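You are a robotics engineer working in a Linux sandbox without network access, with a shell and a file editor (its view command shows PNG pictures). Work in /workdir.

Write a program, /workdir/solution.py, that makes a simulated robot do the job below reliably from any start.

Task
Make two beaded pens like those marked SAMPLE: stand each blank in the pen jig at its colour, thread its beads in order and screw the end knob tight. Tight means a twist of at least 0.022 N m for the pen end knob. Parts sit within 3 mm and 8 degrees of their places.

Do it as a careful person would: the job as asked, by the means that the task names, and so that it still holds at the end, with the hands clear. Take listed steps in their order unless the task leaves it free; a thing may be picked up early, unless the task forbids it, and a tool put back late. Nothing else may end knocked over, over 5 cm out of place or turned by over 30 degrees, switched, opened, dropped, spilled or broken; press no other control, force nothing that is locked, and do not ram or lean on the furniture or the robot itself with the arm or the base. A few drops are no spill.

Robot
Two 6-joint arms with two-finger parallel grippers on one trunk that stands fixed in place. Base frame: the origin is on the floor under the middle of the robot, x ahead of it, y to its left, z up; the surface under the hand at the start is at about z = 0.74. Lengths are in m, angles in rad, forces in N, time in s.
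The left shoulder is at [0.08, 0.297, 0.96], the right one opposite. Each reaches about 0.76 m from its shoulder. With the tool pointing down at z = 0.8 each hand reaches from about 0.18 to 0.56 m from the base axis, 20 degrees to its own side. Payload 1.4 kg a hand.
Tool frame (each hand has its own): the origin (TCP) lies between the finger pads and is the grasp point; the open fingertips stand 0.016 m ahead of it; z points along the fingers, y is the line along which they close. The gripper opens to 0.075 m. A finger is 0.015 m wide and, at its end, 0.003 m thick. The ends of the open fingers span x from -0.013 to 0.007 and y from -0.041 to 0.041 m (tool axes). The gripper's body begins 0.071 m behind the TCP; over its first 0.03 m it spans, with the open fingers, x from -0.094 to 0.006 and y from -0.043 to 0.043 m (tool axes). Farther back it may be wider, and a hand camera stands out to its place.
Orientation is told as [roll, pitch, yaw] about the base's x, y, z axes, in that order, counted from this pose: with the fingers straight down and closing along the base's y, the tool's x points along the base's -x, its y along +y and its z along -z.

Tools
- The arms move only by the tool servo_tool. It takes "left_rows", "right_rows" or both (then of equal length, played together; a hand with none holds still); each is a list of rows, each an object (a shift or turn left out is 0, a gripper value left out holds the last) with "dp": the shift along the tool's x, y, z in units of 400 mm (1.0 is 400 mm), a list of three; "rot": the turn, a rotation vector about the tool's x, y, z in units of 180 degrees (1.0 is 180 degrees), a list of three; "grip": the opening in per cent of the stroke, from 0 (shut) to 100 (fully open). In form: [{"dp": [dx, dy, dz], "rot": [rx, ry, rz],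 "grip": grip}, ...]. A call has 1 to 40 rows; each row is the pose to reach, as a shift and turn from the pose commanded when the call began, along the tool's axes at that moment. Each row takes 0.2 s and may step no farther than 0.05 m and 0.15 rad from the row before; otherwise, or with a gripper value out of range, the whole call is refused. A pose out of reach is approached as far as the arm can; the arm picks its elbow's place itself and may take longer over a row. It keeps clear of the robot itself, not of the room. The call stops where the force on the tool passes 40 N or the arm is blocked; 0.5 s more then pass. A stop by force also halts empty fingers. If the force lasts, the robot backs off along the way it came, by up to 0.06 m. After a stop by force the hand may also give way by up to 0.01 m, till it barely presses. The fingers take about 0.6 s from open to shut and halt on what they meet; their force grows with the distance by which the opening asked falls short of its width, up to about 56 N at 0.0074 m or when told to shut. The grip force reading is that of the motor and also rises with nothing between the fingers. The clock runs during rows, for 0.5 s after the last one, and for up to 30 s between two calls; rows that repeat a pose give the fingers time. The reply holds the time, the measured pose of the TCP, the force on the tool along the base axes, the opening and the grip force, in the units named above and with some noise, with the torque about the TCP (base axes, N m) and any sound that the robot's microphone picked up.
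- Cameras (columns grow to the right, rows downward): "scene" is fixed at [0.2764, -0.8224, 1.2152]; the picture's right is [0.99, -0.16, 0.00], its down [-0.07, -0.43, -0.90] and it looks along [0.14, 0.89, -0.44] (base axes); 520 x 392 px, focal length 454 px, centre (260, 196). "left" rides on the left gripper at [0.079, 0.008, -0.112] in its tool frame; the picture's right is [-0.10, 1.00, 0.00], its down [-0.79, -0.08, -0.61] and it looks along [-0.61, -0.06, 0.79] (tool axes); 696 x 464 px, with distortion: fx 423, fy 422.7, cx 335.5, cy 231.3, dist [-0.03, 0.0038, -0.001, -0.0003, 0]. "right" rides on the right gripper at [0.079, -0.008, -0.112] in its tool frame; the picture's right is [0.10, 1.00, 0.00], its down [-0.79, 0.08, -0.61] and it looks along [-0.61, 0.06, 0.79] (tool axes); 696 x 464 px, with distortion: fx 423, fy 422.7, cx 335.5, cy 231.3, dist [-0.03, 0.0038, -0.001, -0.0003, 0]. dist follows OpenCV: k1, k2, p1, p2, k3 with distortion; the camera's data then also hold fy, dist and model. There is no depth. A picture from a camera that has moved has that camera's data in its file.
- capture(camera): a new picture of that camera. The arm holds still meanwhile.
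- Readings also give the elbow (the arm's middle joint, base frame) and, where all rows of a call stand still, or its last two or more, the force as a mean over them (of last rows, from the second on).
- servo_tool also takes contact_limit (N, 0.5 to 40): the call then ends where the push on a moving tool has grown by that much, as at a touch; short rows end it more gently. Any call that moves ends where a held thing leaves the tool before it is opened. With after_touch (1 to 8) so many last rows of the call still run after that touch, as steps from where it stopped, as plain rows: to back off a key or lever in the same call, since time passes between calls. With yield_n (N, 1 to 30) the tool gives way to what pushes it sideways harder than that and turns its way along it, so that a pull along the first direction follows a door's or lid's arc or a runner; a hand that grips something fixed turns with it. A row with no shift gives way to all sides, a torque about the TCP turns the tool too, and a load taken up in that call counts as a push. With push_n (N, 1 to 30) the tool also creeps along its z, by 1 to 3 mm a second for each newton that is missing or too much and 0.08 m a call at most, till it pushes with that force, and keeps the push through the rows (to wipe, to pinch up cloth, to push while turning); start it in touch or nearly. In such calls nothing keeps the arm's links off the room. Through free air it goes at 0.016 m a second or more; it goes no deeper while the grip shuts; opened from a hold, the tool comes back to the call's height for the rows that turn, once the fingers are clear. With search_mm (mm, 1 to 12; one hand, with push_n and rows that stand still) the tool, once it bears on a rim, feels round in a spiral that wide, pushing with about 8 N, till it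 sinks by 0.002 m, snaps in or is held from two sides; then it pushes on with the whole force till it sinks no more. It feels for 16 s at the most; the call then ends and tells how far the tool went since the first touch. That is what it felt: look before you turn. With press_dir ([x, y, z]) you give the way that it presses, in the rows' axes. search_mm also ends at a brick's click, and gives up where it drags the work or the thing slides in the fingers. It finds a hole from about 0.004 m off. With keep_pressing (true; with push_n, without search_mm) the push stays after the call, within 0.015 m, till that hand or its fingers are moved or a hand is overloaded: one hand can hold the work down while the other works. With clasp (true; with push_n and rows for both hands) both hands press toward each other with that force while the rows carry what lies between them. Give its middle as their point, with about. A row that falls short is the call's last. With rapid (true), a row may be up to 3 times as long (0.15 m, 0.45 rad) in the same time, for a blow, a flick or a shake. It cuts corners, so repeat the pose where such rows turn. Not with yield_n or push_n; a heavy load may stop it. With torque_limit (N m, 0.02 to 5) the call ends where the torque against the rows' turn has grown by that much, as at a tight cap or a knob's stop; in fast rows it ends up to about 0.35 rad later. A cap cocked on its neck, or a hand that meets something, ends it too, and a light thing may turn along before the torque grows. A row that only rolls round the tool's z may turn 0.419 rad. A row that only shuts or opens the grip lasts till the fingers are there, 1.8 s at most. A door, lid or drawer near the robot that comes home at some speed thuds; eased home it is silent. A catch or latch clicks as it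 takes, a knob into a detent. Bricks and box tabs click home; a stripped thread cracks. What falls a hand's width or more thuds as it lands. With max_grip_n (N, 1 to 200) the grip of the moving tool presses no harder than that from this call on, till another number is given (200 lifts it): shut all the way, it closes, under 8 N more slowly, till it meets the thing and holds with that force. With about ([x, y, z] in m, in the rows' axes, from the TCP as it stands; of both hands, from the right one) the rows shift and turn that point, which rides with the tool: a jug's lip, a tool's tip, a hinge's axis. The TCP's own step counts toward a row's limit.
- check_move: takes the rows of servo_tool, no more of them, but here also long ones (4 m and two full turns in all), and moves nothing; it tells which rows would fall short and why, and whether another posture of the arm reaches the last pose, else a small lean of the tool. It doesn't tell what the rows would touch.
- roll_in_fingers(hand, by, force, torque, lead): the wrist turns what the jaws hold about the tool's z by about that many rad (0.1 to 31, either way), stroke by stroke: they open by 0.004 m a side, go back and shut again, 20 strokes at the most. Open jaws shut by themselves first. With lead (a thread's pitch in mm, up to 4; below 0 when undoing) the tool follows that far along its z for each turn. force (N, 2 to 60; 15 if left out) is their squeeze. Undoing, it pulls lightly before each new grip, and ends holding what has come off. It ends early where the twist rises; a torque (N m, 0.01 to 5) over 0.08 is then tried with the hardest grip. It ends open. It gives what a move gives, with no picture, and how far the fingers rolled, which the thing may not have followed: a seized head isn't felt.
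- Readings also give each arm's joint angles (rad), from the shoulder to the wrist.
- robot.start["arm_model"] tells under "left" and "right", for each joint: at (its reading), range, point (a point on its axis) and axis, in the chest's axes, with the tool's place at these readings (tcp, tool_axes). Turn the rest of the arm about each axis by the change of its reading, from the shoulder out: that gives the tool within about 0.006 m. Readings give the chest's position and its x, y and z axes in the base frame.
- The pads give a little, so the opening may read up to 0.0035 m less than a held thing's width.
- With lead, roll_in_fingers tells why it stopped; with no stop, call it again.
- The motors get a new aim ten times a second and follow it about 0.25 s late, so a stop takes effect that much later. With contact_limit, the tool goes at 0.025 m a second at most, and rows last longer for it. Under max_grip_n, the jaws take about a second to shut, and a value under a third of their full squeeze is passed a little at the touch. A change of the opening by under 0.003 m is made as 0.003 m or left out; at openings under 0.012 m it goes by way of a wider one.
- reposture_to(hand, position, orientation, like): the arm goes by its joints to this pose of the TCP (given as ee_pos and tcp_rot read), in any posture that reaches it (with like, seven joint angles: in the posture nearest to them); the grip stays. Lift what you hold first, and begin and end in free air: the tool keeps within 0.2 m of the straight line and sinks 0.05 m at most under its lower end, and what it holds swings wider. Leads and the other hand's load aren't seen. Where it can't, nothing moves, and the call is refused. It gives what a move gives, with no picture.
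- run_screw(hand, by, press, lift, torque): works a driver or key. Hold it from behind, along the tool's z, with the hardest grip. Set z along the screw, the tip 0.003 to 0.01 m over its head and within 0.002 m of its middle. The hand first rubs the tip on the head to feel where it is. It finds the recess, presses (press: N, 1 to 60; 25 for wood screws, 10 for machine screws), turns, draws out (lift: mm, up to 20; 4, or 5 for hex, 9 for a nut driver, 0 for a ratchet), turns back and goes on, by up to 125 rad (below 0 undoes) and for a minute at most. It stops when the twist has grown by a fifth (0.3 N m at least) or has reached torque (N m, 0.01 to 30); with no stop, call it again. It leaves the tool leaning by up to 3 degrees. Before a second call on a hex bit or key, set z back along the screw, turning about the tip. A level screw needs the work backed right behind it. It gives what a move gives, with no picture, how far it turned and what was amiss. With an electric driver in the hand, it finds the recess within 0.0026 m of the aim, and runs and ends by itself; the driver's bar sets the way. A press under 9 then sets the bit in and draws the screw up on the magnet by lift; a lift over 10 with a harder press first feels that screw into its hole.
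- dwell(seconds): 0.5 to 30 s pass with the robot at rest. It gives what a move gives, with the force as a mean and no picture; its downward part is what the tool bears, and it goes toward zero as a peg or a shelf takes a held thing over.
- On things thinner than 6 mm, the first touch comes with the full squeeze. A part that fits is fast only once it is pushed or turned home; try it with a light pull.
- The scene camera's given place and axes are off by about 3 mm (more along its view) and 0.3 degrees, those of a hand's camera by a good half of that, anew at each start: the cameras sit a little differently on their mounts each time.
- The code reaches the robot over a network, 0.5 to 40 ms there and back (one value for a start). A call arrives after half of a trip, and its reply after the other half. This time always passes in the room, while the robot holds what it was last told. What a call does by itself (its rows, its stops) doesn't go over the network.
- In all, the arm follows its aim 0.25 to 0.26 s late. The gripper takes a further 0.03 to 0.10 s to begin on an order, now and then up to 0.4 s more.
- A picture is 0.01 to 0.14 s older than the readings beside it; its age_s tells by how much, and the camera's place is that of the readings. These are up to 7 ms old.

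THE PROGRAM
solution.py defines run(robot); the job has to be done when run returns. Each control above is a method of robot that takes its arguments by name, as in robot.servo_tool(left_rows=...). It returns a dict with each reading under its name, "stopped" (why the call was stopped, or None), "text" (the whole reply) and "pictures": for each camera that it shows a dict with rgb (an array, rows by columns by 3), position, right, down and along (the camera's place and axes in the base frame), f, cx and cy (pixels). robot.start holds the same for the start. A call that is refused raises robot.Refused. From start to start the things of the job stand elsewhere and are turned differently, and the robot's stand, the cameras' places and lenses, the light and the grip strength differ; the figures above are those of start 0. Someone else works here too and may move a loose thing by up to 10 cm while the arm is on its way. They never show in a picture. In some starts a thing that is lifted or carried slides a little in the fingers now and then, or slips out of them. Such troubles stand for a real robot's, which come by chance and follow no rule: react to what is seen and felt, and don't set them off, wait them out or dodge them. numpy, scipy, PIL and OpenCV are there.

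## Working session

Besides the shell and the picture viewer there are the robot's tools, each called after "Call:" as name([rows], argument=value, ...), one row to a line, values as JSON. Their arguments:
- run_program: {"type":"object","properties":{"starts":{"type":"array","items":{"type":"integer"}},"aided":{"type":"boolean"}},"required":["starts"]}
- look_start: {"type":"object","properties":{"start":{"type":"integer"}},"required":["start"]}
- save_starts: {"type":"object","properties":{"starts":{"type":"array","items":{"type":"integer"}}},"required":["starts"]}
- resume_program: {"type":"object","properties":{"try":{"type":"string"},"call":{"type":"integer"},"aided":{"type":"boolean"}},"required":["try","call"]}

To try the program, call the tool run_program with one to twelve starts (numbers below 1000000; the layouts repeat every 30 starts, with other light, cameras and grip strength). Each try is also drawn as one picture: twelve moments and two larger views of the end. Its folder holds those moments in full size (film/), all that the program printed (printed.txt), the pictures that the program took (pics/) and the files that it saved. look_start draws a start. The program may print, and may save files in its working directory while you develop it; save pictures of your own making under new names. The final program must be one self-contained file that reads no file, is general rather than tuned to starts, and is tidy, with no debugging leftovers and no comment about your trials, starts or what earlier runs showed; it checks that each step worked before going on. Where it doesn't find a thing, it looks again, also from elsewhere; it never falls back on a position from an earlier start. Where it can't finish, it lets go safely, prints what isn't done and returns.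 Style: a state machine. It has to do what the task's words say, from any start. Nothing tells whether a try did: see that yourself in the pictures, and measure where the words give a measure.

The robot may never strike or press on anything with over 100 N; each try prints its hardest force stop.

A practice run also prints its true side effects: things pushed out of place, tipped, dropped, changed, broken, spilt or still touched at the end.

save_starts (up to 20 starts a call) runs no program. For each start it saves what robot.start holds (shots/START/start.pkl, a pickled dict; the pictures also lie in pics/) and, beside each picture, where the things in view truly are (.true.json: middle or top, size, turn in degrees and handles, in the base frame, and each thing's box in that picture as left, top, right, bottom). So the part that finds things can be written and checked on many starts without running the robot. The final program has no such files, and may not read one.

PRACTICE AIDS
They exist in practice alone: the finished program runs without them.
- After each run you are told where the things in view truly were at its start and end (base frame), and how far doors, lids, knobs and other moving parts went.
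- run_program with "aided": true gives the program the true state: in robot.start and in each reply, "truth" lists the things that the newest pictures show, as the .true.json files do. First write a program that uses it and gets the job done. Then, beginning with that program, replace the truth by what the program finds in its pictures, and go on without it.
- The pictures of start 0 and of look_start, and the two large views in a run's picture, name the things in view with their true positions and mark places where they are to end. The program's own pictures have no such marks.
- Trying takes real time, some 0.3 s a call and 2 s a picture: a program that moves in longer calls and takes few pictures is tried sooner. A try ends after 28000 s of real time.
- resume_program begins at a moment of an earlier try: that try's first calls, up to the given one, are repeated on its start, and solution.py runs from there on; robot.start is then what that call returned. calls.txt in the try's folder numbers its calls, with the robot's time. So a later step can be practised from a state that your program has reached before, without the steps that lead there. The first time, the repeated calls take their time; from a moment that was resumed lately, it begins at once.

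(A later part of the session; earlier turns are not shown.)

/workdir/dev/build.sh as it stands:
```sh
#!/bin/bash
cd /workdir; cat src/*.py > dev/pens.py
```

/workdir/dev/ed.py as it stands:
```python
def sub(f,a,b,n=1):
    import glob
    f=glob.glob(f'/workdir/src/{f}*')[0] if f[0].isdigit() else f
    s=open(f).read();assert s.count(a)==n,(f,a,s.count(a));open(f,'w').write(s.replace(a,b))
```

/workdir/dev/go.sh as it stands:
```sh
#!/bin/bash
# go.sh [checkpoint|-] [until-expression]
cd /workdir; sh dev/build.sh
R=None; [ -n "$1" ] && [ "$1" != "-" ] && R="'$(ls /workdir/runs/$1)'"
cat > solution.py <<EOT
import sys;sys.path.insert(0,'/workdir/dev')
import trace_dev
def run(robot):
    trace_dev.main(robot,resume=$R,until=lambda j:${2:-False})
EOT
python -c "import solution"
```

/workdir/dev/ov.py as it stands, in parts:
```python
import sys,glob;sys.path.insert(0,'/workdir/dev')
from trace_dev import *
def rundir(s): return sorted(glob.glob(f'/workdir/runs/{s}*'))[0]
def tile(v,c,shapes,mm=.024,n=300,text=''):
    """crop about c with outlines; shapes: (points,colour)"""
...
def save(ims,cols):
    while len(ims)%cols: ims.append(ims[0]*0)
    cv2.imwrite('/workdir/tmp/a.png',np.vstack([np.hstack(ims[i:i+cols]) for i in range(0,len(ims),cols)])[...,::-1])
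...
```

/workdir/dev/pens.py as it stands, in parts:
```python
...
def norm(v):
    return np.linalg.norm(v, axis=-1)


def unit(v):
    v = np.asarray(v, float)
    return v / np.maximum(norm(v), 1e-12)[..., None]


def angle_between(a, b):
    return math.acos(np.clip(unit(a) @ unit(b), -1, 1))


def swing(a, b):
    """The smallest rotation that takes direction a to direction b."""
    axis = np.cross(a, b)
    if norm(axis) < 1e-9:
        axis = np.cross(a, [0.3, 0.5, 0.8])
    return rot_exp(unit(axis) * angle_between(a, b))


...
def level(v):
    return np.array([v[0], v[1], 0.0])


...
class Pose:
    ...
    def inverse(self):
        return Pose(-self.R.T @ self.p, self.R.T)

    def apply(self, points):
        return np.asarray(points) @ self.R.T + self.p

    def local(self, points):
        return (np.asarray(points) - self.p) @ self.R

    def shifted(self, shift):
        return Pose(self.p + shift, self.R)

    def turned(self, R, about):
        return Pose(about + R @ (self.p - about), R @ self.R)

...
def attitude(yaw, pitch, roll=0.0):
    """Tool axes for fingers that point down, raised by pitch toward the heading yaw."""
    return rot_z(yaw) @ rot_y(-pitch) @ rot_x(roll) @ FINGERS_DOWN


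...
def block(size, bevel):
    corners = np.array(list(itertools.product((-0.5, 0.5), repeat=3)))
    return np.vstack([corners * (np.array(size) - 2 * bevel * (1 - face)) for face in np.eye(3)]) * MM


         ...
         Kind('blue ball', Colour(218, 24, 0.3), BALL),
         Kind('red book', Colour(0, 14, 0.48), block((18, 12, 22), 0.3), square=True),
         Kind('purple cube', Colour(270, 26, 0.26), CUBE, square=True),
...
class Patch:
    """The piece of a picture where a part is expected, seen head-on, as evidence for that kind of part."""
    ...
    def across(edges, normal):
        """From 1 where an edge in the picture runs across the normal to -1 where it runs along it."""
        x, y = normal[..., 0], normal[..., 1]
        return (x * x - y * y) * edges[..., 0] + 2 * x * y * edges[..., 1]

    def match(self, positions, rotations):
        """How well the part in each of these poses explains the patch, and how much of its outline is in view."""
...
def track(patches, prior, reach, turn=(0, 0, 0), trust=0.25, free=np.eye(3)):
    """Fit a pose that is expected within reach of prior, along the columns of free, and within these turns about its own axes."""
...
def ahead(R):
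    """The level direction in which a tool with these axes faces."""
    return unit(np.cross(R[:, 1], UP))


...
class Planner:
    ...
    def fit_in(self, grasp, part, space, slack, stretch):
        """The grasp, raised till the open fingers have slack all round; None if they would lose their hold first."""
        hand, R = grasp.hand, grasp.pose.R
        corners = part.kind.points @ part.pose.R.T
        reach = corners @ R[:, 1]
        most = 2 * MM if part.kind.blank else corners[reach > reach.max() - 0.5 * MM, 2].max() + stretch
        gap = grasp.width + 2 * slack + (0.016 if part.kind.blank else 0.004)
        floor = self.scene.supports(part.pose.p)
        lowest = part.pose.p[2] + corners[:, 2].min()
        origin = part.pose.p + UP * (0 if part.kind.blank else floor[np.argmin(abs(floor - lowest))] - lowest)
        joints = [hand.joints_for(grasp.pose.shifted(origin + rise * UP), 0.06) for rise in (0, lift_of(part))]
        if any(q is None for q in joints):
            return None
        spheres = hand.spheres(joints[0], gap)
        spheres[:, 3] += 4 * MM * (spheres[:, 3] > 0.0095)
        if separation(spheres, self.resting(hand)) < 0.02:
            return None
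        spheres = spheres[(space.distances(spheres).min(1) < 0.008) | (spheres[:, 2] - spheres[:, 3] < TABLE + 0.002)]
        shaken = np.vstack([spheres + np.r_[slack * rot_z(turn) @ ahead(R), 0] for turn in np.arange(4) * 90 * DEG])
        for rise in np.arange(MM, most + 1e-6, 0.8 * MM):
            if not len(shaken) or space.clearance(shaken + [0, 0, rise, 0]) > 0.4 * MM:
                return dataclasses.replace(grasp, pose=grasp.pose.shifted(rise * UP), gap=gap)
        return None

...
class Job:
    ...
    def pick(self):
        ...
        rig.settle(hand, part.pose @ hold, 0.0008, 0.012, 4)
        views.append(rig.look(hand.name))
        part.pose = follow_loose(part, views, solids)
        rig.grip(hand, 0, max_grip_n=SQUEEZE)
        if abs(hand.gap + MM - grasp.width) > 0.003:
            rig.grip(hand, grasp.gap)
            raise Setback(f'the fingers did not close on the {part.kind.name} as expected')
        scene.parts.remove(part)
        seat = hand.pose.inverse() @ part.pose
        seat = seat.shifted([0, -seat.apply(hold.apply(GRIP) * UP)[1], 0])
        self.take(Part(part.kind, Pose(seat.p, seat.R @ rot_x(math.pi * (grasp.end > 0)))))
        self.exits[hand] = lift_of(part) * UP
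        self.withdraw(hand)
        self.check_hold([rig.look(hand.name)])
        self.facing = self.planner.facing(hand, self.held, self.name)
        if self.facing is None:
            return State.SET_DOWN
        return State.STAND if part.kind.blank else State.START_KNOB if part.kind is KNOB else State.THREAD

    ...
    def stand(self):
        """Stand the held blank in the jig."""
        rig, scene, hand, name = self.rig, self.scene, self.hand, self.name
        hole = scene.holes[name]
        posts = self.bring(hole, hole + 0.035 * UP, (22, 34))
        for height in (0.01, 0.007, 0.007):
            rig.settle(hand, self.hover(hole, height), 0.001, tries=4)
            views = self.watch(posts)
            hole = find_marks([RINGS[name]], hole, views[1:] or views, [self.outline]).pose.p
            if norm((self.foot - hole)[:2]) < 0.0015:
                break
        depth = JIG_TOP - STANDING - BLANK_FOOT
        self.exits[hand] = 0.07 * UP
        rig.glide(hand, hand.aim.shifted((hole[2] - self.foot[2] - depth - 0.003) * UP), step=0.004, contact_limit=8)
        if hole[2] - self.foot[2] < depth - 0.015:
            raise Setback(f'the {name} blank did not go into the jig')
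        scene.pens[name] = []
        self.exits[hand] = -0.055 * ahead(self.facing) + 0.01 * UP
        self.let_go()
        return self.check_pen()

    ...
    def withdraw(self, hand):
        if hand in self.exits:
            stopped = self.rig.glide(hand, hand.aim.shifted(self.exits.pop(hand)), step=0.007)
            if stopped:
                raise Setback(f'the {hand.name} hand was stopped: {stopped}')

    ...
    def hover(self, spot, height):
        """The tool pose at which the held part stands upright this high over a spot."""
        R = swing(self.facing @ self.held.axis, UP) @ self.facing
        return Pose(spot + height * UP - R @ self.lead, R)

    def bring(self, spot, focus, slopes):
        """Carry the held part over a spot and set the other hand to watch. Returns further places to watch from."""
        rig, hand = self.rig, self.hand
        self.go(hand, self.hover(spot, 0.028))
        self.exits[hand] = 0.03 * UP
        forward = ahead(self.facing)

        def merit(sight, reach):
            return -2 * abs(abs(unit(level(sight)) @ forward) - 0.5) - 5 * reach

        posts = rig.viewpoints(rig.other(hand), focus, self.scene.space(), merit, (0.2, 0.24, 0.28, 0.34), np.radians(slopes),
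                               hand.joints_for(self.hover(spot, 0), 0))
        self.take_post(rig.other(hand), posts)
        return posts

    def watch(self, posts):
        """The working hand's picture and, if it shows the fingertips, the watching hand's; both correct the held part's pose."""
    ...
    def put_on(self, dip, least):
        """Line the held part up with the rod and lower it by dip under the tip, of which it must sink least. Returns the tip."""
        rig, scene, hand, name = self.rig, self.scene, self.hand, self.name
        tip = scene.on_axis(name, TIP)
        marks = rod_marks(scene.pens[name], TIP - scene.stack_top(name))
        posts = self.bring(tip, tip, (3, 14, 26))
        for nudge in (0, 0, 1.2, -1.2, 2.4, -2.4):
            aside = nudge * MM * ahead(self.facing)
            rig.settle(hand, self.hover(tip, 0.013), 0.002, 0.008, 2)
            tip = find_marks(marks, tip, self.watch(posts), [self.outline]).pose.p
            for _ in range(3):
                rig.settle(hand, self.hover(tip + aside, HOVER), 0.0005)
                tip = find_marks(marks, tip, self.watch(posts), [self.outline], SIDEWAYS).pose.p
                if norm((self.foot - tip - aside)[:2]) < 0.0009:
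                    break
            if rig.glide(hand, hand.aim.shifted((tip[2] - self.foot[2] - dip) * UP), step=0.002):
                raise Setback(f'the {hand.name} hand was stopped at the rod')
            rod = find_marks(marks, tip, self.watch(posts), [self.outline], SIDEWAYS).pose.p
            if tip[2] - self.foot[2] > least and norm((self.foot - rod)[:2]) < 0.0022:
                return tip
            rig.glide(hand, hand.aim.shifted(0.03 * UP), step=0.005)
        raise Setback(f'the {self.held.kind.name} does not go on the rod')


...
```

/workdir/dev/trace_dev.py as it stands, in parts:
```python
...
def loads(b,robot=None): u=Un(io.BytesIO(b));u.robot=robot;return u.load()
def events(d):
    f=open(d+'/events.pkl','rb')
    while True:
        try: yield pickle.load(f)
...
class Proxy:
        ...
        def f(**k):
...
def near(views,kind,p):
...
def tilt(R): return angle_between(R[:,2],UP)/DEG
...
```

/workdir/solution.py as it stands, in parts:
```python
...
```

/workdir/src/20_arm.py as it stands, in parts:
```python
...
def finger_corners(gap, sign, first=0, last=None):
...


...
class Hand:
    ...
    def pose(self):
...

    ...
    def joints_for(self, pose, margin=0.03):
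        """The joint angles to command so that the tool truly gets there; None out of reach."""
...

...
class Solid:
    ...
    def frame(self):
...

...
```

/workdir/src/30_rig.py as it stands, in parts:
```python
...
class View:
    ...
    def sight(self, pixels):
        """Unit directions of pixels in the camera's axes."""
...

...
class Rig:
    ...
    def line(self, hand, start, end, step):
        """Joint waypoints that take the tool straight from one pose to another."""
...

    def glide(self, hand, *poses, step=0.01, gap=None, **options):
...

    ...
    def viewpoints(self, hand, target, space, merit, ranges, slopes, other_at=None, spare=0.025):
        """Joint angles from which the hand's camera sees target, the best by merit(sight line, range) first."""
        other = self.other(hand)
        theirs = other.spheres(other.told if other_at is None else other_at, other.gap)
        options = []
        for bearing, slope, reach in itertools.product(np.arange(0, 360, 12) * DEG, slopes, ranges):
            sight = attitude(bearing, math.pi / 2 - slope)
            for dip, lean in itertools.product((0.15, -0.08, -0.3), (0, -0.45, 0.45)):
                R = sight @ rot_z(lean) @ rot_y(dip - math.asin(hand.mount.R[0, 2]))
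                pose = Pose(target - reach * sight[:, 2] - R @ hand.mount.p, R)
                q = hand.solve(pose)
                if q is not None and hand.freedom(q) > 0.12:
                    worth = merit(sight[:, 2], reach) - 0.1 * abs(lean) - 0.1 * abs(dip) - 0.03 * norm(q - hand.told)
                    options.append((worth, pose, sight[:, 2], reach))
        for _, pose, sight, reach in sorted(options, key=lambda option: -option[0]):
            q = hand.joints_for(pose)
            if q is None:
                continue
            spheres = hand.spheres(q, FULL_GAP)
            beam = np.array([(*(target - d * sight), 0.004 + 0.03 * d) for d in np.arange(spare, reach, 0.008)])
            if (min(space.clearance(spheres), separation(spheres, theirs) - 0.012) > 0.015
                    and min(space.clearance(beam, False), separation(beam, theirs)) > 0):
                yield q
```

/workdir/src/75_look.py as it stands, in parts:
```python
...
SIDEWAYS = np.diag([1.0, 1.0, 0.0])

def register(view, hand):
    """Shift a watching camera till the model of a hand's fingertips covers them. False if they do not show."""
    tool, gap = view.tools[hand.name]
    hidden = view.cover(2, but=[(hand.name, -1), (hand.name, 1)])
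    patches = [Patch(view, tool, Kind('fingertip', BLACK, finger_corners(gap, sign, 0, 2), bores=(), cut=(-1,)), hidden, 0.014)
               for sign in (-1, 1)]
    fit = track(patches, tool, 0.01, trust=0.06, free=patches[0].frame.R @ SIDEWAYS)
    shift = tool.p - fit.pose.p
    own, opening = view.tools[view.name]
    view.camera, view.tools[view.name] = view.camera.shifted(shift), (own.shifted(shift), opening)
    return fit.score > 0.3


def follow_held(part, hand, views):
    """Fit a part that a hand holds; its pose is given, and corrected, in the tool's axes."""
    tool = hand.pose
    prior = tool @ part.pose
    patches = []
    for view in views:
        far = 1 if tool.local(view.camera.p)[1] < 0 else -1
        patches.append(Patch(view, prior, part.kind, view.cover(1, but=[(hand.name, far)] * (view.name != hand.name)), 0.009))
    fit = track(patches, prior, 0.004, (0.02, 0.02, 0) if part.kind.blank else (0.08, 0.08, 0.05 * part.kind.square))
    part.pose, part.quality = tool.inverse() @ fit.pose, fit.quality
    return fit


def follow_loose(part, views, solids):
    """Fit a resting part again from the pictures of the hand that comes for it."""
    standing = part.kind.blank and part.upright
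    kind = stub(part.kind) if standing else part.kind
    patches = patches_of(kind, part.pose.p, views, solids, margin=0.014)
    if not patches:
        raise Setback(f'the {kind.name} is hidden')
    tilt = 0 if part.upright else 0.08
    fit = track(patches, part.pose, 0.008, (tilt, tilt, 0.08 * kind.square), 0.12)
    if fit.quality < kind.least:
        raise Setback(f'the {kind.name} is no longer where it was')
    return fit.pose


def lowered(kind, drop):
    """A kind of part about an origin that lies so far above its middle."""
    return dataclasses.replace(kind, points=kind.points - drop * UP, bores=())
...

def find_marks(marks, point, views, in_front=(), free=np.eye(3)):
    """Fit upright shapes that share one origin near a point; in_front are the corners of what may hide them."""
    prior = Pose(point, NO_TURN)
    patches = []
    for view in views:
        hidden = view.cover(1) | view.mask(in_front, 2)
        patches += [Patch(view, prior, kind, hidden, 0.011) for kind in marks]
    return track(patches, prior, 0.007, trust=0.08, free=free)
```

Call:
run_program(starts=[0])

```text
start 0: the program ran to its end; ended at 76 s after 52 calls; force stops 0; side effects: none; picture: runs/024_start0/film.png
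truly, at the start (base frame, m): pink pen blank middle [0.628, 0.148, 0.827], turned -69.0 degrees; cream ball bead middle [0.507, -0.273, 0.756], turned -90.0 degrees; gold spacer bead middle [0.331, -0.286, 0.744], turned -99.0 degrees; red book bead middle [0.427, 0.199, 0.759], turned -85.0 degrees; gold spacer bead middle [0.435, -0.091, 0.744], turned 151.0 degrees; pink ball bead middle [0.433, 0.034, 0.748], turned 176.0 degrees; teal pen blank middle [0.606, 0.204, 0.827], turned -69.0 degrees; purple cube bead middle [0.431, 0.153, 0.755], turned -85.0 degrees; yellow daisy bead middle [0.397, -0.357, 0.745], turned 22.0 degrees; white barrel bead middle [0.39, -0.192, 0.75], turned 99.0 degrees; gold spacer bead middle [0.447, -0.168, 0.752], turned 131.0 degrees; green ball bead middle [0.623, 0.038, 0.748], turned 132.0 degrees; pen end knob middle [0.423, 0.244, 0.756], turned -85.0 degrees; pen end knob middle [0.383, 0.149, 0.756], turned -85.0 degrees; blue ball bead middle [0.375, 0.24, 0.756], turned -85.0 degrees; bead board middle [0.405, 0.174, 0.746], turned -85.0 degrees
truly, at the end (base frame, m): pink pen blank middle [0.628, 0.148, 0.827], turned -69.0 degrees; cream ball bead middle [0.507, -0.273, 0.756], turned -90.0 degrees; gold spacer bead middle [0.331, -0.286, 0.744], turned -99.0 degrees; red book bead middle [0.427, 0.199, 0.759], turned -85.0 degrees; gold spacer bead middle [0.435, -0.091, 0.744], turned 151.0 degrees; pink ball bead middle [0.433, 0.034, 0.748], turned 176.0 degrees; teal pen blank middle [0.606, 0.204, 0.827], turned -69.0 degrees; purple cube bead middle [0.431, 0.153, 0.755], turned -85.0 degrees; yellow daisy bead middle [0.397, -0.357, 0.745], turned 22.0 degrees; white barrel bead middle [0.39, -0.192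, 0.75], turned 99.0 degrees; gold spacer bead middle [0.447, -0.168, 0.752], turned 131.0 degrees; green ball bead middle [0.623, 0.038, 0.748], turned 132.0 degrees; pen end knob middle [0.423, 0.244, 0.756], turned -85.0 degrees; pen end knob middle [0.383, 0.149, 0.756], turned -85.0 degrees; orange cube bead middle [0.459, -0.273, 0.755], turned -90.0 degrees; bead board middle [0.483, -0.25, 0.746], turned -90.0 degrees
dwell [ 0.2 -0.5  4.2] [ 0.2 -0.5  4.3] [ 0.2 -0.5  4.2] [ 0.2 -0.5  4.2]
rows [1.5 0.5 5.7] [1.5 0.6 5.8] [1.4 0.5 5.7] [1.4 0.5 5.6]
grip [1.  0.3 5.5] [-0.5 -0.4  1.3] [-0.3 -0.3  1.4] [-0.1 -0.1  2. ]
open [1.6 0.6 6.3] [1.2 0.4 4.1] [1.3 0.2 4. ] [1.1 0.1 3.6]
dwell [-1.1  0.7 -1.7] [-1.   0.6 -1.8] [-1.   0.6 -1.8] [-1.   0.6 -1.8]
rows [-0.2  0.9 -0.2] [-0.8  0.5 -0.8] [-0.7  0.5 -0.8] [-0.7  0.5 -0.8]
grip [-0.7  0.6  0.2] [-0.4  0.5  0.9] [-0.3  0.7  0.3] [-0.7  0.4 -0.1]
open [-1.   0.3  0. ] [-1.   0.4  0. ] [-1.   0.3  0. ] [-1.   0.3  0. ]
dwell [0.  1.2 1.2] [0.  1.2 1.2] [-0.   1.1  1.2] [-0.   1.1  1.2]
rows [1.7 1.4 2.1] [1.5 1.2 2.2] [1.5 1.2 2.2] [1.5 1.2 2.1]
grip [0.2 0.9 2. ] [-0.9  0.7 -0.1] [-0.9  0.5 -0. ] [-0.8  0.5 -0.1]
open [0.8 0.7 1.8] [ 0.2 -0.2  0.5] [ 0.2 -0.1  0.5] [ 0.2 -0.1  0.5]
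```

```bash
cd /workdir && python - <<'EOF'
import sys,re;sys.path.insert(0,'/workdir/dev')
from ed import sub
s=open('src/75_look.py').read()
a=s.index('def follow_held');b=s.index('def follow_loose')
s=s[:a]+'''def follow_held(part, hand, views):
    """Fit a part that a hand holds; its pose is given, and corrected, in the tool's axes.

    The hand's own picture comes first. It fixes the line on which the part lies, and the other one its place on that line."""
    tool, kind, own = hand.pose, part.kind, views[0]
    prior = tool @ part.pose
    turn = (0.02, 0.02, 0) if kind.blank else (0.08, 0.08, 0.05 * kind.square)
    patches = [Patch(own, prior, kind, own.cover(1), 0.009)]
    fit = track(patches, prior, 0.004, turn)
    for view in views[1:]:
        far = 1 if tool.local(view.camera.p)[1] < 0 else -1
        patches.append(Patch(view, prior, kind, view.cover(1, but=[(hand.name, far)]), 0.011))
        ray, slides = unit(fit.pose.p - own.camera.p), np.arange(-7, 7.1, 0.25) * MM
        places = fit.pose.p + (slides + (prior.p - fit.pose.p) @ ray)[:, None] * ray
        score, seen = patches[-1].match(places, np.tile(fit.pose.R, (len(places), 1, 1)))
        worth = ndimage.gaussian_filter1d(score / np.maximum(seen, 0.3), 2) - 0.1 * (slides / 0.005) ** 2
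        joint = track(patches, Pose(places[worth.argmax()], fit.pose.R), 0.0015, turn, 0.5)
        fit = Fit(joint.pose, joint.score, fit.quality, fit.seen)
    part.pose = tool.inverse() @ fit.pose
    return fit


def share_in_view(outline, finger, sight):
    """How much of a held part shows beside the finger in front of it, seen along a sight line."""
    part, cover = (cv2.convexHull(np.float32(points @ swing(UP, sight)[:, :2] / MM)) for points in (outline, finger))
    return 1 - cv2.intersectConvexConvex(part, cover)[0] / cv2.contourArea(part)


'''+s[b:]
s=s.replace('''def register(view, hand):''','''def across(view, point):
    """The two directions in which a picture shows a point move, as columns."""
    return swing(UP, point - view.camera.p) @ SIDEWAYS


def register(view, hand):''').replace('free=patches[0].frame.R @ SIDEWAYS','free=across(view, tool.p)')
s=s.replace('''in_front=(), free=np.eye(3)):''','''in_front=(), free=np.eye(3), reach=0.007):''').replace('return track(patches, prior, 0.007, trust=0.08, free=free)','return track(patches, prior, reach, trust=0.0006 / reach, free=free)')
open('src/75_look.py','w').write(s)
sub('80','''        forward = ahead(self.facing)

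        def merit(sight, reach):
            return -2 * abs(abs(unit(level(sight)) @ forward) - 0.5) - 5 * reach

''','''        tool = self.hover(spot, 0)
        outline = (tool @ self.held.pose).apply(self.held.kind.points)
        rods = [hole - spot for name, hole in self.scene.holes.items() if name != self.name]

        def merit(sight, reach):
            finger = tool.apply(finger_corners(hand.gap, -np.sign(sight @ tool.R[:, 1]), 0, 2))
            sideways = np.cross(unit(level(sight)), UP)
            return (2.5 * min(share_in_view(outline, finger, sight), 0.6) + 2 * min(abs(sideways @ ahead(tool.R)), 0.75)
                    + 25 * min(0.025, *(abs(sideways @ rod) for rod in rods)) - 5 * reach)

''')
sub('80','hand.joints_for(self.hover(spot, 0), 0))','hand.joints_for(tool, 0))')
sub('30','''            sight = attitude(bearing, math.pi / 2 - slope)
''','''            sight = attitude(bearing, math.pi / 2 - slope)
            worth = merit(sight[:, 2], reach)
''')
sub('30','''                    worth = merit(sight[:, 2], reach) - 0.1 * abs(lean) - 0.1 * abs(dip) - 0.03 * norm(q - hand.told)
                    options.append((worth, pose, sight[:, 2], reach))''','''                    options.append((worth - 0.1 * (abs(lean) + abs(dip)) - 0.03 * norm(q - hand.told), pose, sight[:, 2], reach))''')
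sub('80','''        hole = scene.holes[name]
        posts = self.bring(hole, hole + 0.035 * UP, (22, 34))''','''        hole = scene.holes[name]
        posts = self.bring(hole, hole + 0.035 * UP, (25, 38))''')
sub('80','''            views = self.watch(posts)
            hole = find_marks([RINGS[name]], hole, views[1:] or views, [self.outline]).pose.p
''','''            for view in self.watch(posts)[1:]:
                hole = find_marks([RINGS[name]], scene.holes[name], [view], [self.outline], across(view, hole)).pose.p
''')
sub('80',"if norm((self.foot - hole)[:2]) < 0.0015:","if norm((self.foot - hole)[:2]) < 0.002:")
sub('80',"self.bring(tip, tip, (3, 14, 26))","self.bring(tip, tip, (-8, 3, 14, 26))")
sub('80',"""tip = find_marks(marks, tip, self.watch(posts), [self.outline], SIDEWAYS).pose.p""","""tip = find_marks(marks, tip, self.watch(posts), [self.outline], SIDEWAYS, 0.003).pose.p""")
sub('80',"""rod = find_marks(marks, tip, self.watch(posts), [self.outline], SIDEWAYS).pose.p""","""rod = find_marks(marks, tip, self.watch(posts), [self.outline], SIDEWAYS, 0.005).pose.p""")
sub('80',"rig.glide(hand, hand.aim.shifted(0.03 * UP), step=0.005)","rig.glide(hand, self.hover(tip, 0.022), step=0.005)")
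sub('80','''            stopped = self.rig.glide(hand, hand.aim.shifted(self.exits.pop(hand)), step=0.007)
''','''            shift = self.exits.pop(hand)
            poses = (hand.aim.shifted(share * shift) for share in np.linspace(0, 1, 8)[1:])
            poses = list(itertools.takewhile(lambda pose: hand.joints_for(pose, 0.01) is not None, poses))
            stopped = poses and self.rig.glide(hand, *poses)
''')
sub('70',"for rise in np.arange(MM, most + 1e-6, 0.8 * MM):","for rise in np.arange(4 * MM if part.kind.square else MM, most + 1e-6, 0.8 * MM):")
EOF
sh dev/go.sh - "sum(j.setbacks.values())>=3"; cat > dev/re.py <<'EOF'
import sys;sys.path.insert(0,'/workdir/dev')
from ov import *
# re-run follow_held on recorded events
ims=[]
for spec in sys.argv[1:]:
  run,rng=spec.split(':');lo,hi=map(int,(rng.split('-')*2)[:2])
  for c,st,name,b,r in events(rundir(run)):
    if name=='follow_held' and lo<=c<=hi:
        (part,hand,vs),k=loads(b);old=loads(r);t=time.time();f=follow_held(part,hand,vs)
        print(c,part.kind.name,len(vs),'q%.2f'%f.quality,'d',(f.pose.p-old.pose.p)*1e3,'tilt%.1f'%tilt(f.pose.R),near(vs,part.kind,f.pose.p),'%.2fs'%(time.time()-t))
        if len(vs)>1: ims+=[tile(v,f.pose.p,[(f.pose.apply(part.kind.points),(0,255,0))],.05 if part.kind.blank else .022,n=220) for v in vs]
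save(ims[:32],8)
EOF
mv dev/re.py dev/reheld.py; rm -f tmp/a.png; python dev/reheld.py 022:60-200 023:215-240
```

```text
70 pink blank 1 q2.09 d [-0.2 -0.1  0.1] tilt1.6 e[ 0.9  2.2 -0.1] T1 0.07s
78 pink blank 2 q2.08 d [-0.1 -0.2 -0.1] tilt1.1 e[0.2 0.4 0.9] T1 0.13s
82 pink blank 2 q2.07 d [0. 0. 0.] tilt0.4 e[0.  0.3 0.8] T2 0.15s
105 teal blank 1 q1.90 d [0. 0. 0.] tilt1.8 e[1.8 3.7 1.1] T1 0.07s
112 teal blank 2 q2.04 d [-0.2 -0.2 -2. ] tilt0.6 e[ 0.5  0.2 -1.9] T1 0.19s
116 teal blank 2 q1.91 d [-0.2 -0.3 -0.1] tilt0.4 e[ 0.4 -0.8  0.3] T1 0.19s
119 teal blank 2 q1.89 d [-0.2 -0.2 -0. ] tilt0.9 e[-0.  -0.4  0.6] T1 0.19s
141 cream ball 1 q1.63 d [0. 0. 0.] tilt4.7 e[ 0.8  0.3 -1.5] T1 0.09s
146 cream ball 2 q1.89 d [-0.   0.   0.1] tilt5.0 e[1.5 0.1 0.7] T4 0.19s
155 cream ball 2 q1.89 d [ 0.   0.1 -0. ] tilt0.6 e[ 1.4 -0.1  0.6] T5 0.19s
158 cream ball 2 q1.91 d [-0.1 -0.1  0.1] tilt2.7 e[ 1.4 -0.1  0.4] T5 0.19s
179 gold spacer 1 q2.45 d [ 0.2  0.2 -0.1] tilt1.9 e[-0.4  0.9  0.6] T1 0.06s
184 gold spacer 2 q2.49 d [-0.3 -0.1  0.1] tilt1.7 e[ 0.8  0.1 -0.2] T5 0.14s
191 gold spacer 2 q2.43 d [-0.2  0.1  0.1] tilt2.6 e[-0.8 -0.7  0.4] T3 0.12s
194 gold spacer 2 q2.22 d [ 0.1  0.2 -0.1] tilt0.9 e[ 0.1 -0.4  0.4] T4 0.15s
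215 red book 1 q2.69 d [ 0.4  0.1 -0.2] tilt0.2 e[ 4.4  0.9 -1.7] T1 0.06s
220 red book 2 q2.81 d [-3.1  2.3  3. ] tilt1.8 e[ 2.  -0.   0.9] T3 0.14s
226 red book 2 q2.77 d [-2.6  2.3  2.7] tilt2.4 e[1.8 0.3 0.6] T1 0.14s
230 red book 2 q2.81 d [-2.5  2.   2.5] tilt1.9 e[2.4 0.5 0.7] T2 0.14s
233 red book 2 q2.86 d [-2.6  2.2  2.5] tilt4.0 e[2.4 0.9 0.4] T1 0.13s
238 red book 2 q2.86 d [-2.3  2.3  2.7] tilt0.4 e[2.6 0.2 0.5] T3 0.14s
```

View /workdir/tmp/a.png

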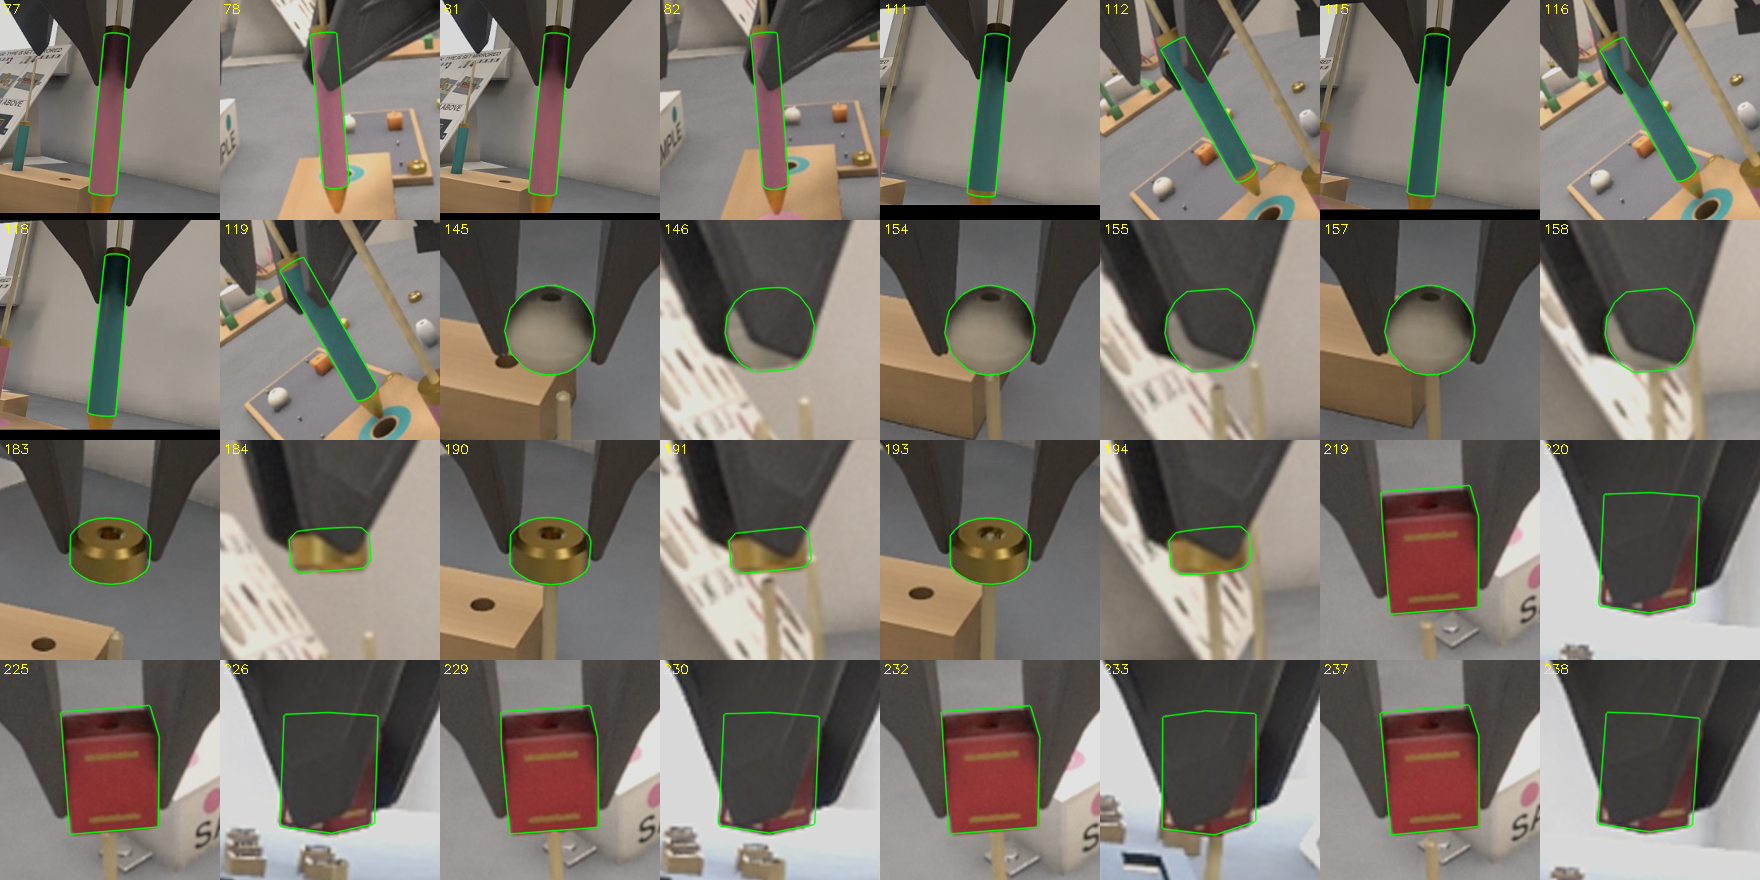

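```bash
cd /workdir && python - <<'EOF'
import sys,re;sys.path.insert(0,'/workdir/dev')
from ed import sub
sub('75','''    turn = (0.02, 0.02, 0) if kind.blank else (0.08, 0.08, 0.05 * kind.square)
    patches = [Patch(own, prior, kind, own.cover(1), 0.009)]
    fit = track(patches, prior, 0.004, turn)
''','''    turn = (0.02 * kind.blank, 0.02 * kind.blank, 0)
    patches = [Patch(own, prior, kind, own.cover(1), 0.011)]
    fit = track(patches, prior, 0.005, turn)
    slipped = track(patches, fit.pose, 0.003, (0.2, 0.2, 0), 0.1)
    if slipped.score > fit.score + 0.06 and angle_between(slipped.pose.R[:, 2], fit.pose.R[:, 2]) > 7 * DEG:
        fit = slipped
''')
sub('75','''def share_in_view''','''def squared_up(kind, pose):
    """A part's pose in tool axes once the pads have shut on it and turned it flat against them."""
    if kind.points is BALL:
        return pose.shifted([0, -pose.p[1], 0])
    closing = pose.R[1]
    kept = np.eye(3)[abs(closing).argmax()] if kind.square or abs(closing[2]) > 0.7 else np.array([1, 1, 0])
    grip = pose.local(GRIP)[2] * UP * kind.blank
    pose = pose.turned(swing(pose.R @ (closing * kept), [0, 1, 0]), pose.apply(grip))
    return pose.shifted([0, -pose.apply(grip)[1], 0])


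def share_in_view''')
sub('80','''        seat = hand.pose.inverse() @ part.pose
        seat = seat.shifted([0, -seat.apply(hold.apply(GRIP) * UP)[1], 0])
''','''        seat = squared_up(part.kind, hand.pose.inverse() @ part.pose)
''')
sub('50','block((18, 12, 22), 0.3)','block((17.8, 11.8, 21.8), 0.7)')
EOF
grep -n "round(kind.height\|kind.height for" src/*.py; sh dev/go.sh - "sum(j.setbacks.values())>=3"
```

```text
src/60_scene.py:141:        return STANDING + BLANK_COLLAR + sum(kind.height for kind in self.pens[name][:count])
src/60_scene.py:208:            worth[kind] = round(kind.height / MM), np.array([patch.colouring(centres) for patch in patches])
```

Call:
run_program(starts=[0,1,2,3], aided=true)

```text
start 0: the program ran to its end; ended at 228 s after 153 calls; force stops 0; side effects: none; picture: runs/025_start0/film.png
truly, at the start (base frame, m): pink pen blank middle [0.628, 0.148, 0.827], turned -69.0 degrees; cream ball bead middle [0.507, -0.273, 0.756], turned -90.0 degrees; gold spacer bead middle [0.331, -0.286, 0.744], turned -99.0 degrees; red book bead middle [0.427, 0.199, 0.759], turned -85.0 degrees; gold spacer bead middle [0.435, -0.091, 0.744], turned 151.0 degrees; pink ball bead middle [0.433, 0.034, 0.748], turned 176.0 degrees; teal pen blank middle [0.606, 0.204, 0.827], turned -69.0 degrees; purple cube bead middle [0.431, 0.153, 0.755], turned -85.0 degrees; yellow daisy bead middle [0.397, -0.357, 0.745], turned 22.0 degrees; white barrel bead middle [0.39, -0.192, 0.75], turned 99.0 degrees; gold spacer bead middle [0.447, -0.168, 0.752], turned 131.0 degrees; green ball bead middle [0.623, 0.038, 0.748], turned 132.0 degrees; pen end knob middle [0.423, 0.244, 0.756], turned -85.0 degrees; pen end knob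 middle [0.383, 0.149, 0.756], turned -85.0 degrees; blue ball bead middle [0.375, 0.24, 0.756], turned -85.0 degrees; bead board middle [0.405, 0.174, 0.746], turned -85.0 degrees
truly, at the end (base frame, m): pink pen blank middle [0.498, -0.005, 0.828], turned -113.0 degrees; cream ball bead middle [0.497, -0.005, 0.842], turned -55.0 degrees; gold spacer bead middle [0.331, -0.286, 0.744], turned -99.0 degrees; red book bead middle [0.427, 0.199, 0.759], turned -85.0 degrees; gold spacer bead middle [0.435, -0.091, 0.744], turned 151.0 degrees; pink ball bead middle [0.433, 0.034, 0.748], turned 176.0 degrees; teal pen blank middle [0.498, -0.074, 0.828], turned -85.0 degrees; purple cube bead middle [0.431, 0.153, 0.755], turned -85.0 degrees; yellow daisy bead middle [0.397, -0.357, 0.745], turned 22.0 degrees; white barrel bead middle [0.39, -0.192, 0.75], turned 99.0 degrees; gold spacer bead middle [0.446, -0.167, 0.752], turned 131.0 degrees; green ball bead middle [0.623, 0.038, 0.748], turned 132.0 degrees; pen end knob middle [0.423, 0.244, 0.756], turned -85.0 degrees; pen end knob middle [0.383, 0.149, 0.756], turned -85.0 degrees; bead board middle [0.405, 0.174, 0.746], turned -85.0 degrees; bead board middle [0.482, -0.249, 0.746], turned -90.0 degrees
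inspect: no free way for the left hand
recover: no free way for the left hand
recover: no free way for the left hand
SUM calls 153 t 227 real 252 pens {'pink': 1, 'teal': 0} tight set() setbacks ["153:inspect('pink', 1)", "153:recover('pink', 1)", "153:recover('pink', 1)"]

start 1: the program ran to its end; ended at 966 s after 744 calls; force stops 0; side effects: none; picture: runs/025_start1/film.png
truly, at the start (base frame, m): pink pen blank middle [0.64, 0.003, 0.827], turned -89.0 degrees; cream ball bead middle [0.47, -0.26, 0.749], turned 15.0 degrees; gold spacer bead middle [0.368, -0.295, 0.752], turned -36.0 degrees; red book bead middle [0.543, 0.109, 0.751], turned 36.0 degrees; gold spacer bead middle [0.604, -0.115, 0.744], turned 174.0 degrees; pink ball bead middle [0.434, -0.049, 0.748], turned -141.0 degrees; teal pen blank middle [0.639, 0.063, 0.827], turned -89.0 degrees; purple cube bead middle [0.446, 0.069, 0.755], turned 180.0 degrees; yellow daisy bead middle [0.534, -0.414, 0.745], turned -87.0 degrees; white barrel bead middle [0.551, -0.202, 0.75], turned -9.0 degrees; gold spacer bead middle [0.355, -0.149, 0.752], turned 22.0 degrees; green ball bead middle [0.508, 0.036, 0.748], turned -17.0 degrees; pen end knob middle [0.546, 0.071, 0.748], turned -146.0 degrees; pen end knob middle [0.389, 0.086, 0.756], turned -82.0 degrees; orange cube bead middle [0.362, -0.232, 0.755], turned -93.0 degrees; bead board middle [0.387, -0.21, 0.746], turned -93.0 degrees
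truly, at the end (base frame, m): pink pen blank middle [0.499, -0.054, 0.828], turned -94.0 degrees; cream ball bead middle [0.499, -0.053, 0.842], turned -4.0 degrees; gold spacer bead middle [0.499, -0.054, 0.854], turned -8.0 degrees; red book bead middle [0.499, -0.052, 0.869], turned 49.0 degrees; gold spacer bead middle [0.5, -0.052, 0.884], turned 142.0 degrees; pink ball bead middle [0.5, -0.052, 0.896], turned -140.0 degrees; teal pen blank middle [0.498, -0.125, 0.828], turned -91.0 degrees; purple cube bead middle [0.498, -0.125, 0.842], turned -159.0 degrees; yellow daisy bead middle [0.498, -0.125, 0.854], turned -58.0 degrees; white barrel bead middle [0.498, -0.124, 0.869], turned -13.0 degrees; gold spacer bead middle [0.498, -0.124, 0.884], turned 43.0 degrees; green ball bead middle [0.508, 0.036, 0.748], turned -17.0 degrees; pen end knob middle [0.546, 0.071, 0.748], turned -146.0 degrees; orange cube bead middle [0.362, -0.232, 0.755], turned -93.0 degrees; letter l block middle [0.453, 0.345, 0.752], turned -94.0 degrees; blue ball bead middle [0.376, 0.178, 0.756], turned -82.0 degrees
thread: the white barrel does not go on the rod
pick: no free way for the right hand
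SUM calls 744 t 966 real 1004 pens {'pink': 5, 'teal': 4} tight set() setbacks ["139:set_down('pink', 0)", "233:thread('teal', 2)", "355:set_down('teal', 2)", "743:pick('teal', 4)"]

start 2: the program ran to its end; ended at 792 s after 596 calls; force stops 0; side effects: none; picture: runs/025_start2/film.png
truly, at the start (base frame, m): pink pen blank middle [0.625, 0.035, 0.827], turned -98.0 degrees; cream ball bead middle [0.554, -0.321, 0.748], turned 37.0 degrees; gold spacer bead middle [0.435, -0.388, 0.752], turned 98.0 degrees; red book bead middle [0.491, 0.168, 0.759], turned -96.0 degrees; gold spacer bead middle [0.539, -0.193, 0.744], turned -177.0 degrees; pink ball bead middle [0.415, -0.002, 0.748], turned -96.0 degrees; teal pen blank middle [0.633, 0.094, 0.827], turned -98.0 degrees; purple cube bead middle [0.515, 0.106, 0.752], turned 38.0 degrees; yellow daisy bead middle [0.495, -0.497, 0.745], turned 49.0 degrees; white barrel bead middle [0.365, -0.292, 0.758], turned 70.0 degrees; gold spacer bead middle [0.368, -0.339, 0.752], turned -131.0 degrees; green ball bead middle [0.48, 0.076, 0.756], turned -96.0 degrees; pen end knob middle [0.496, 0.213, 0.756], turned -96.0 degrees; pen end knob middle [0.438, 0.127, 0.756], turned -96.0 degrees; blue ball bead middle [0.448, 0.219, 0.756], turned -96.0 degrees; bead board middle [0.464, 0.147, 0.746], turned -96.0 degrees
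truly, at the end (base frame, m): pink pen blank middle [0.499, -0.054, 0.828], turned -101.0 degrees; cream ball bead middle [0.499, -0.053, 0.842], turned 64.0 degrees; red book bead middle [0.501, -0.052, 0.869], turned -129.0 degrees; pink ball bead middle [0.501, -0.051, 0.896], turned -106.0 degrees; teal pen blank middle [0.498, -0.125, 0.828], turned -108.0 degrees; purple cube bead middle [0.515, 0.107, 0.752], turned 37.0 degrees; yellow daisy bead middle [0.495, -0.497, 0.745], turned 49.0 degrees; white barrel bead middle [0.365, -0.292, 0.758], turned 70.0 degrees; gold spacer bead middle [0.369, -0.339, 0.752], turned -131.0 degrees; green ball bead middle [0.48, 0.076, 0.756], turned -96.0 degrees; pen end knob middle [0.495, 0.214, 0.756], turned -96.0 degrees; pen end knob middle [0.437, 0.127, 0.756], turned -96.0 degrees; bead board middle [0.464, 0.148, 0.746], turned -96.0 degrees; pen blank holder middle [0.625, 0.062, 0.76], turned -98.0 degrees; blue ball bead middle [0.447, 0.219, 0.756], turned -96.0 degrees; letter e block middle [0.52, 0.285, 0.752], turned -89.0 degrees
inspect: the pink ball is no longer where it was
pick: out of reach for the right hand
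pick: out of reach for the right hand
SUM calls 596 t 791 real 815 pens {'pink': 5, 'teal': 0} tight set() setbacks ["440:inspect('pink', 4)", "500:pick('teal', 0)", "593:pick('teal', 0)"]

start 3: the program ran to its end; ended at 875 s after 634 calls; force stops 0; side effects: pen end1 is still touched; picture: runs/025_start3/film.png
truly, at the start (base frame, m): pink pen blank middle [0.666, 0.026, 0.827], turned -75.0 degrees; cream ball bead middle [0.389, -0.317, 0.756], turned -106.0 degrees; gold spacer bead middle [0.53, -0.37, 0.744], turned -114.0 degrees; red book bead middle [0.459, 0.084, 0.759], turned -132.0 degrees; gold spacer bead middle [0.592, -0.18, 0.744], turned -117.0 degrees; pink ball bead middle [0.348, -0.112, 0.748], turned -3.0 degrees; teal pen blank middle [0.65, 0.084, 0.827], turned -75.0 degrees; purple cube bead middle [0.421, 0.068, 0.755], turned 174.0 degrees; yellow daisy bead middle [0.538, -0.423, 0.745], turned -56.0 degrees; white barrel bead middle [0.372, -0.205, 0.758], turned 65.0 degrees; gold spacer bead middle [0.358, -0.249, 0.752], turned 179.0 degrees; green ball bead middle [0.486, -0.036, 0.748], turned -66.0 degrees; pen end knob middle [0.485, 0.134, 0.756], turned 132.0 degrees; pen end knob middle [0.374, 0.062, 0.756], turned 117.0 degrees; blue ball bead middle [0.423, 0.157, 0.756], turned -105.0 degrees; bead board middle [0.429, 0.084, 0.746], turned -105.0 degrees
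truly, at the end (base frame, m): pink pen blank middle [0.498, -0.105, 0.828], turned -80.0 degrees; cream ball bead middle [0.499, -0.105, 0.842], turned -83.0 degrees; gold spacer bead middle [0.497, -0.173, 0.884], turned -88.0 degrees; red book bead middle [0.498, -0.105, 0.869], turned -164.0 degrees; gold spacer bead middle [0.499, -0.105, 0.854], turned -144.0 degrees; pink ball bead middle [0.498, -0.105, 0.896], turned -9.0 degrees; teal pen blank middle [0.497, -0.174, 0.828], turned -90.0 degrees; purple cube bead middle [0.497, -0.173, 0.841], turned 100.0 degrees; yellow daisy bead middle [0.497, -0.173, 0.854], turned -30.0 degrees; white barrel bead middle [0.496, -0.174, 0.869], turned 61.0 degrees; gold spacer bead middle [0.498, -0.105, 0.884], turned -167.0 degrees; green ball bead middle [0.497, -0.173, 0.896], turned -29.0 degrees; pen end knob middle [0.485, 0.134, 0.756], turned 132.0 degrees; pen end knob middle [0.494, -0.155, 0.961], turned 54.0 degrees; orange cube bead middle [0.343, -0.303, 0.755], turned -106.0 degrees; bead board middle [0.372, -0.288, 0.746], turned -106.0 degrees
pick: out of reach for the right hand
start_knob: out of reach for the left hand
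SUM calls 634 t 875 real 872 pens {'pink': 5, 'teal': 5} tight set() setbacks ["504:pick('pink', 5)", "576:start_knob('teal', 5)", "634:start_knob('teal', 5)"]
```

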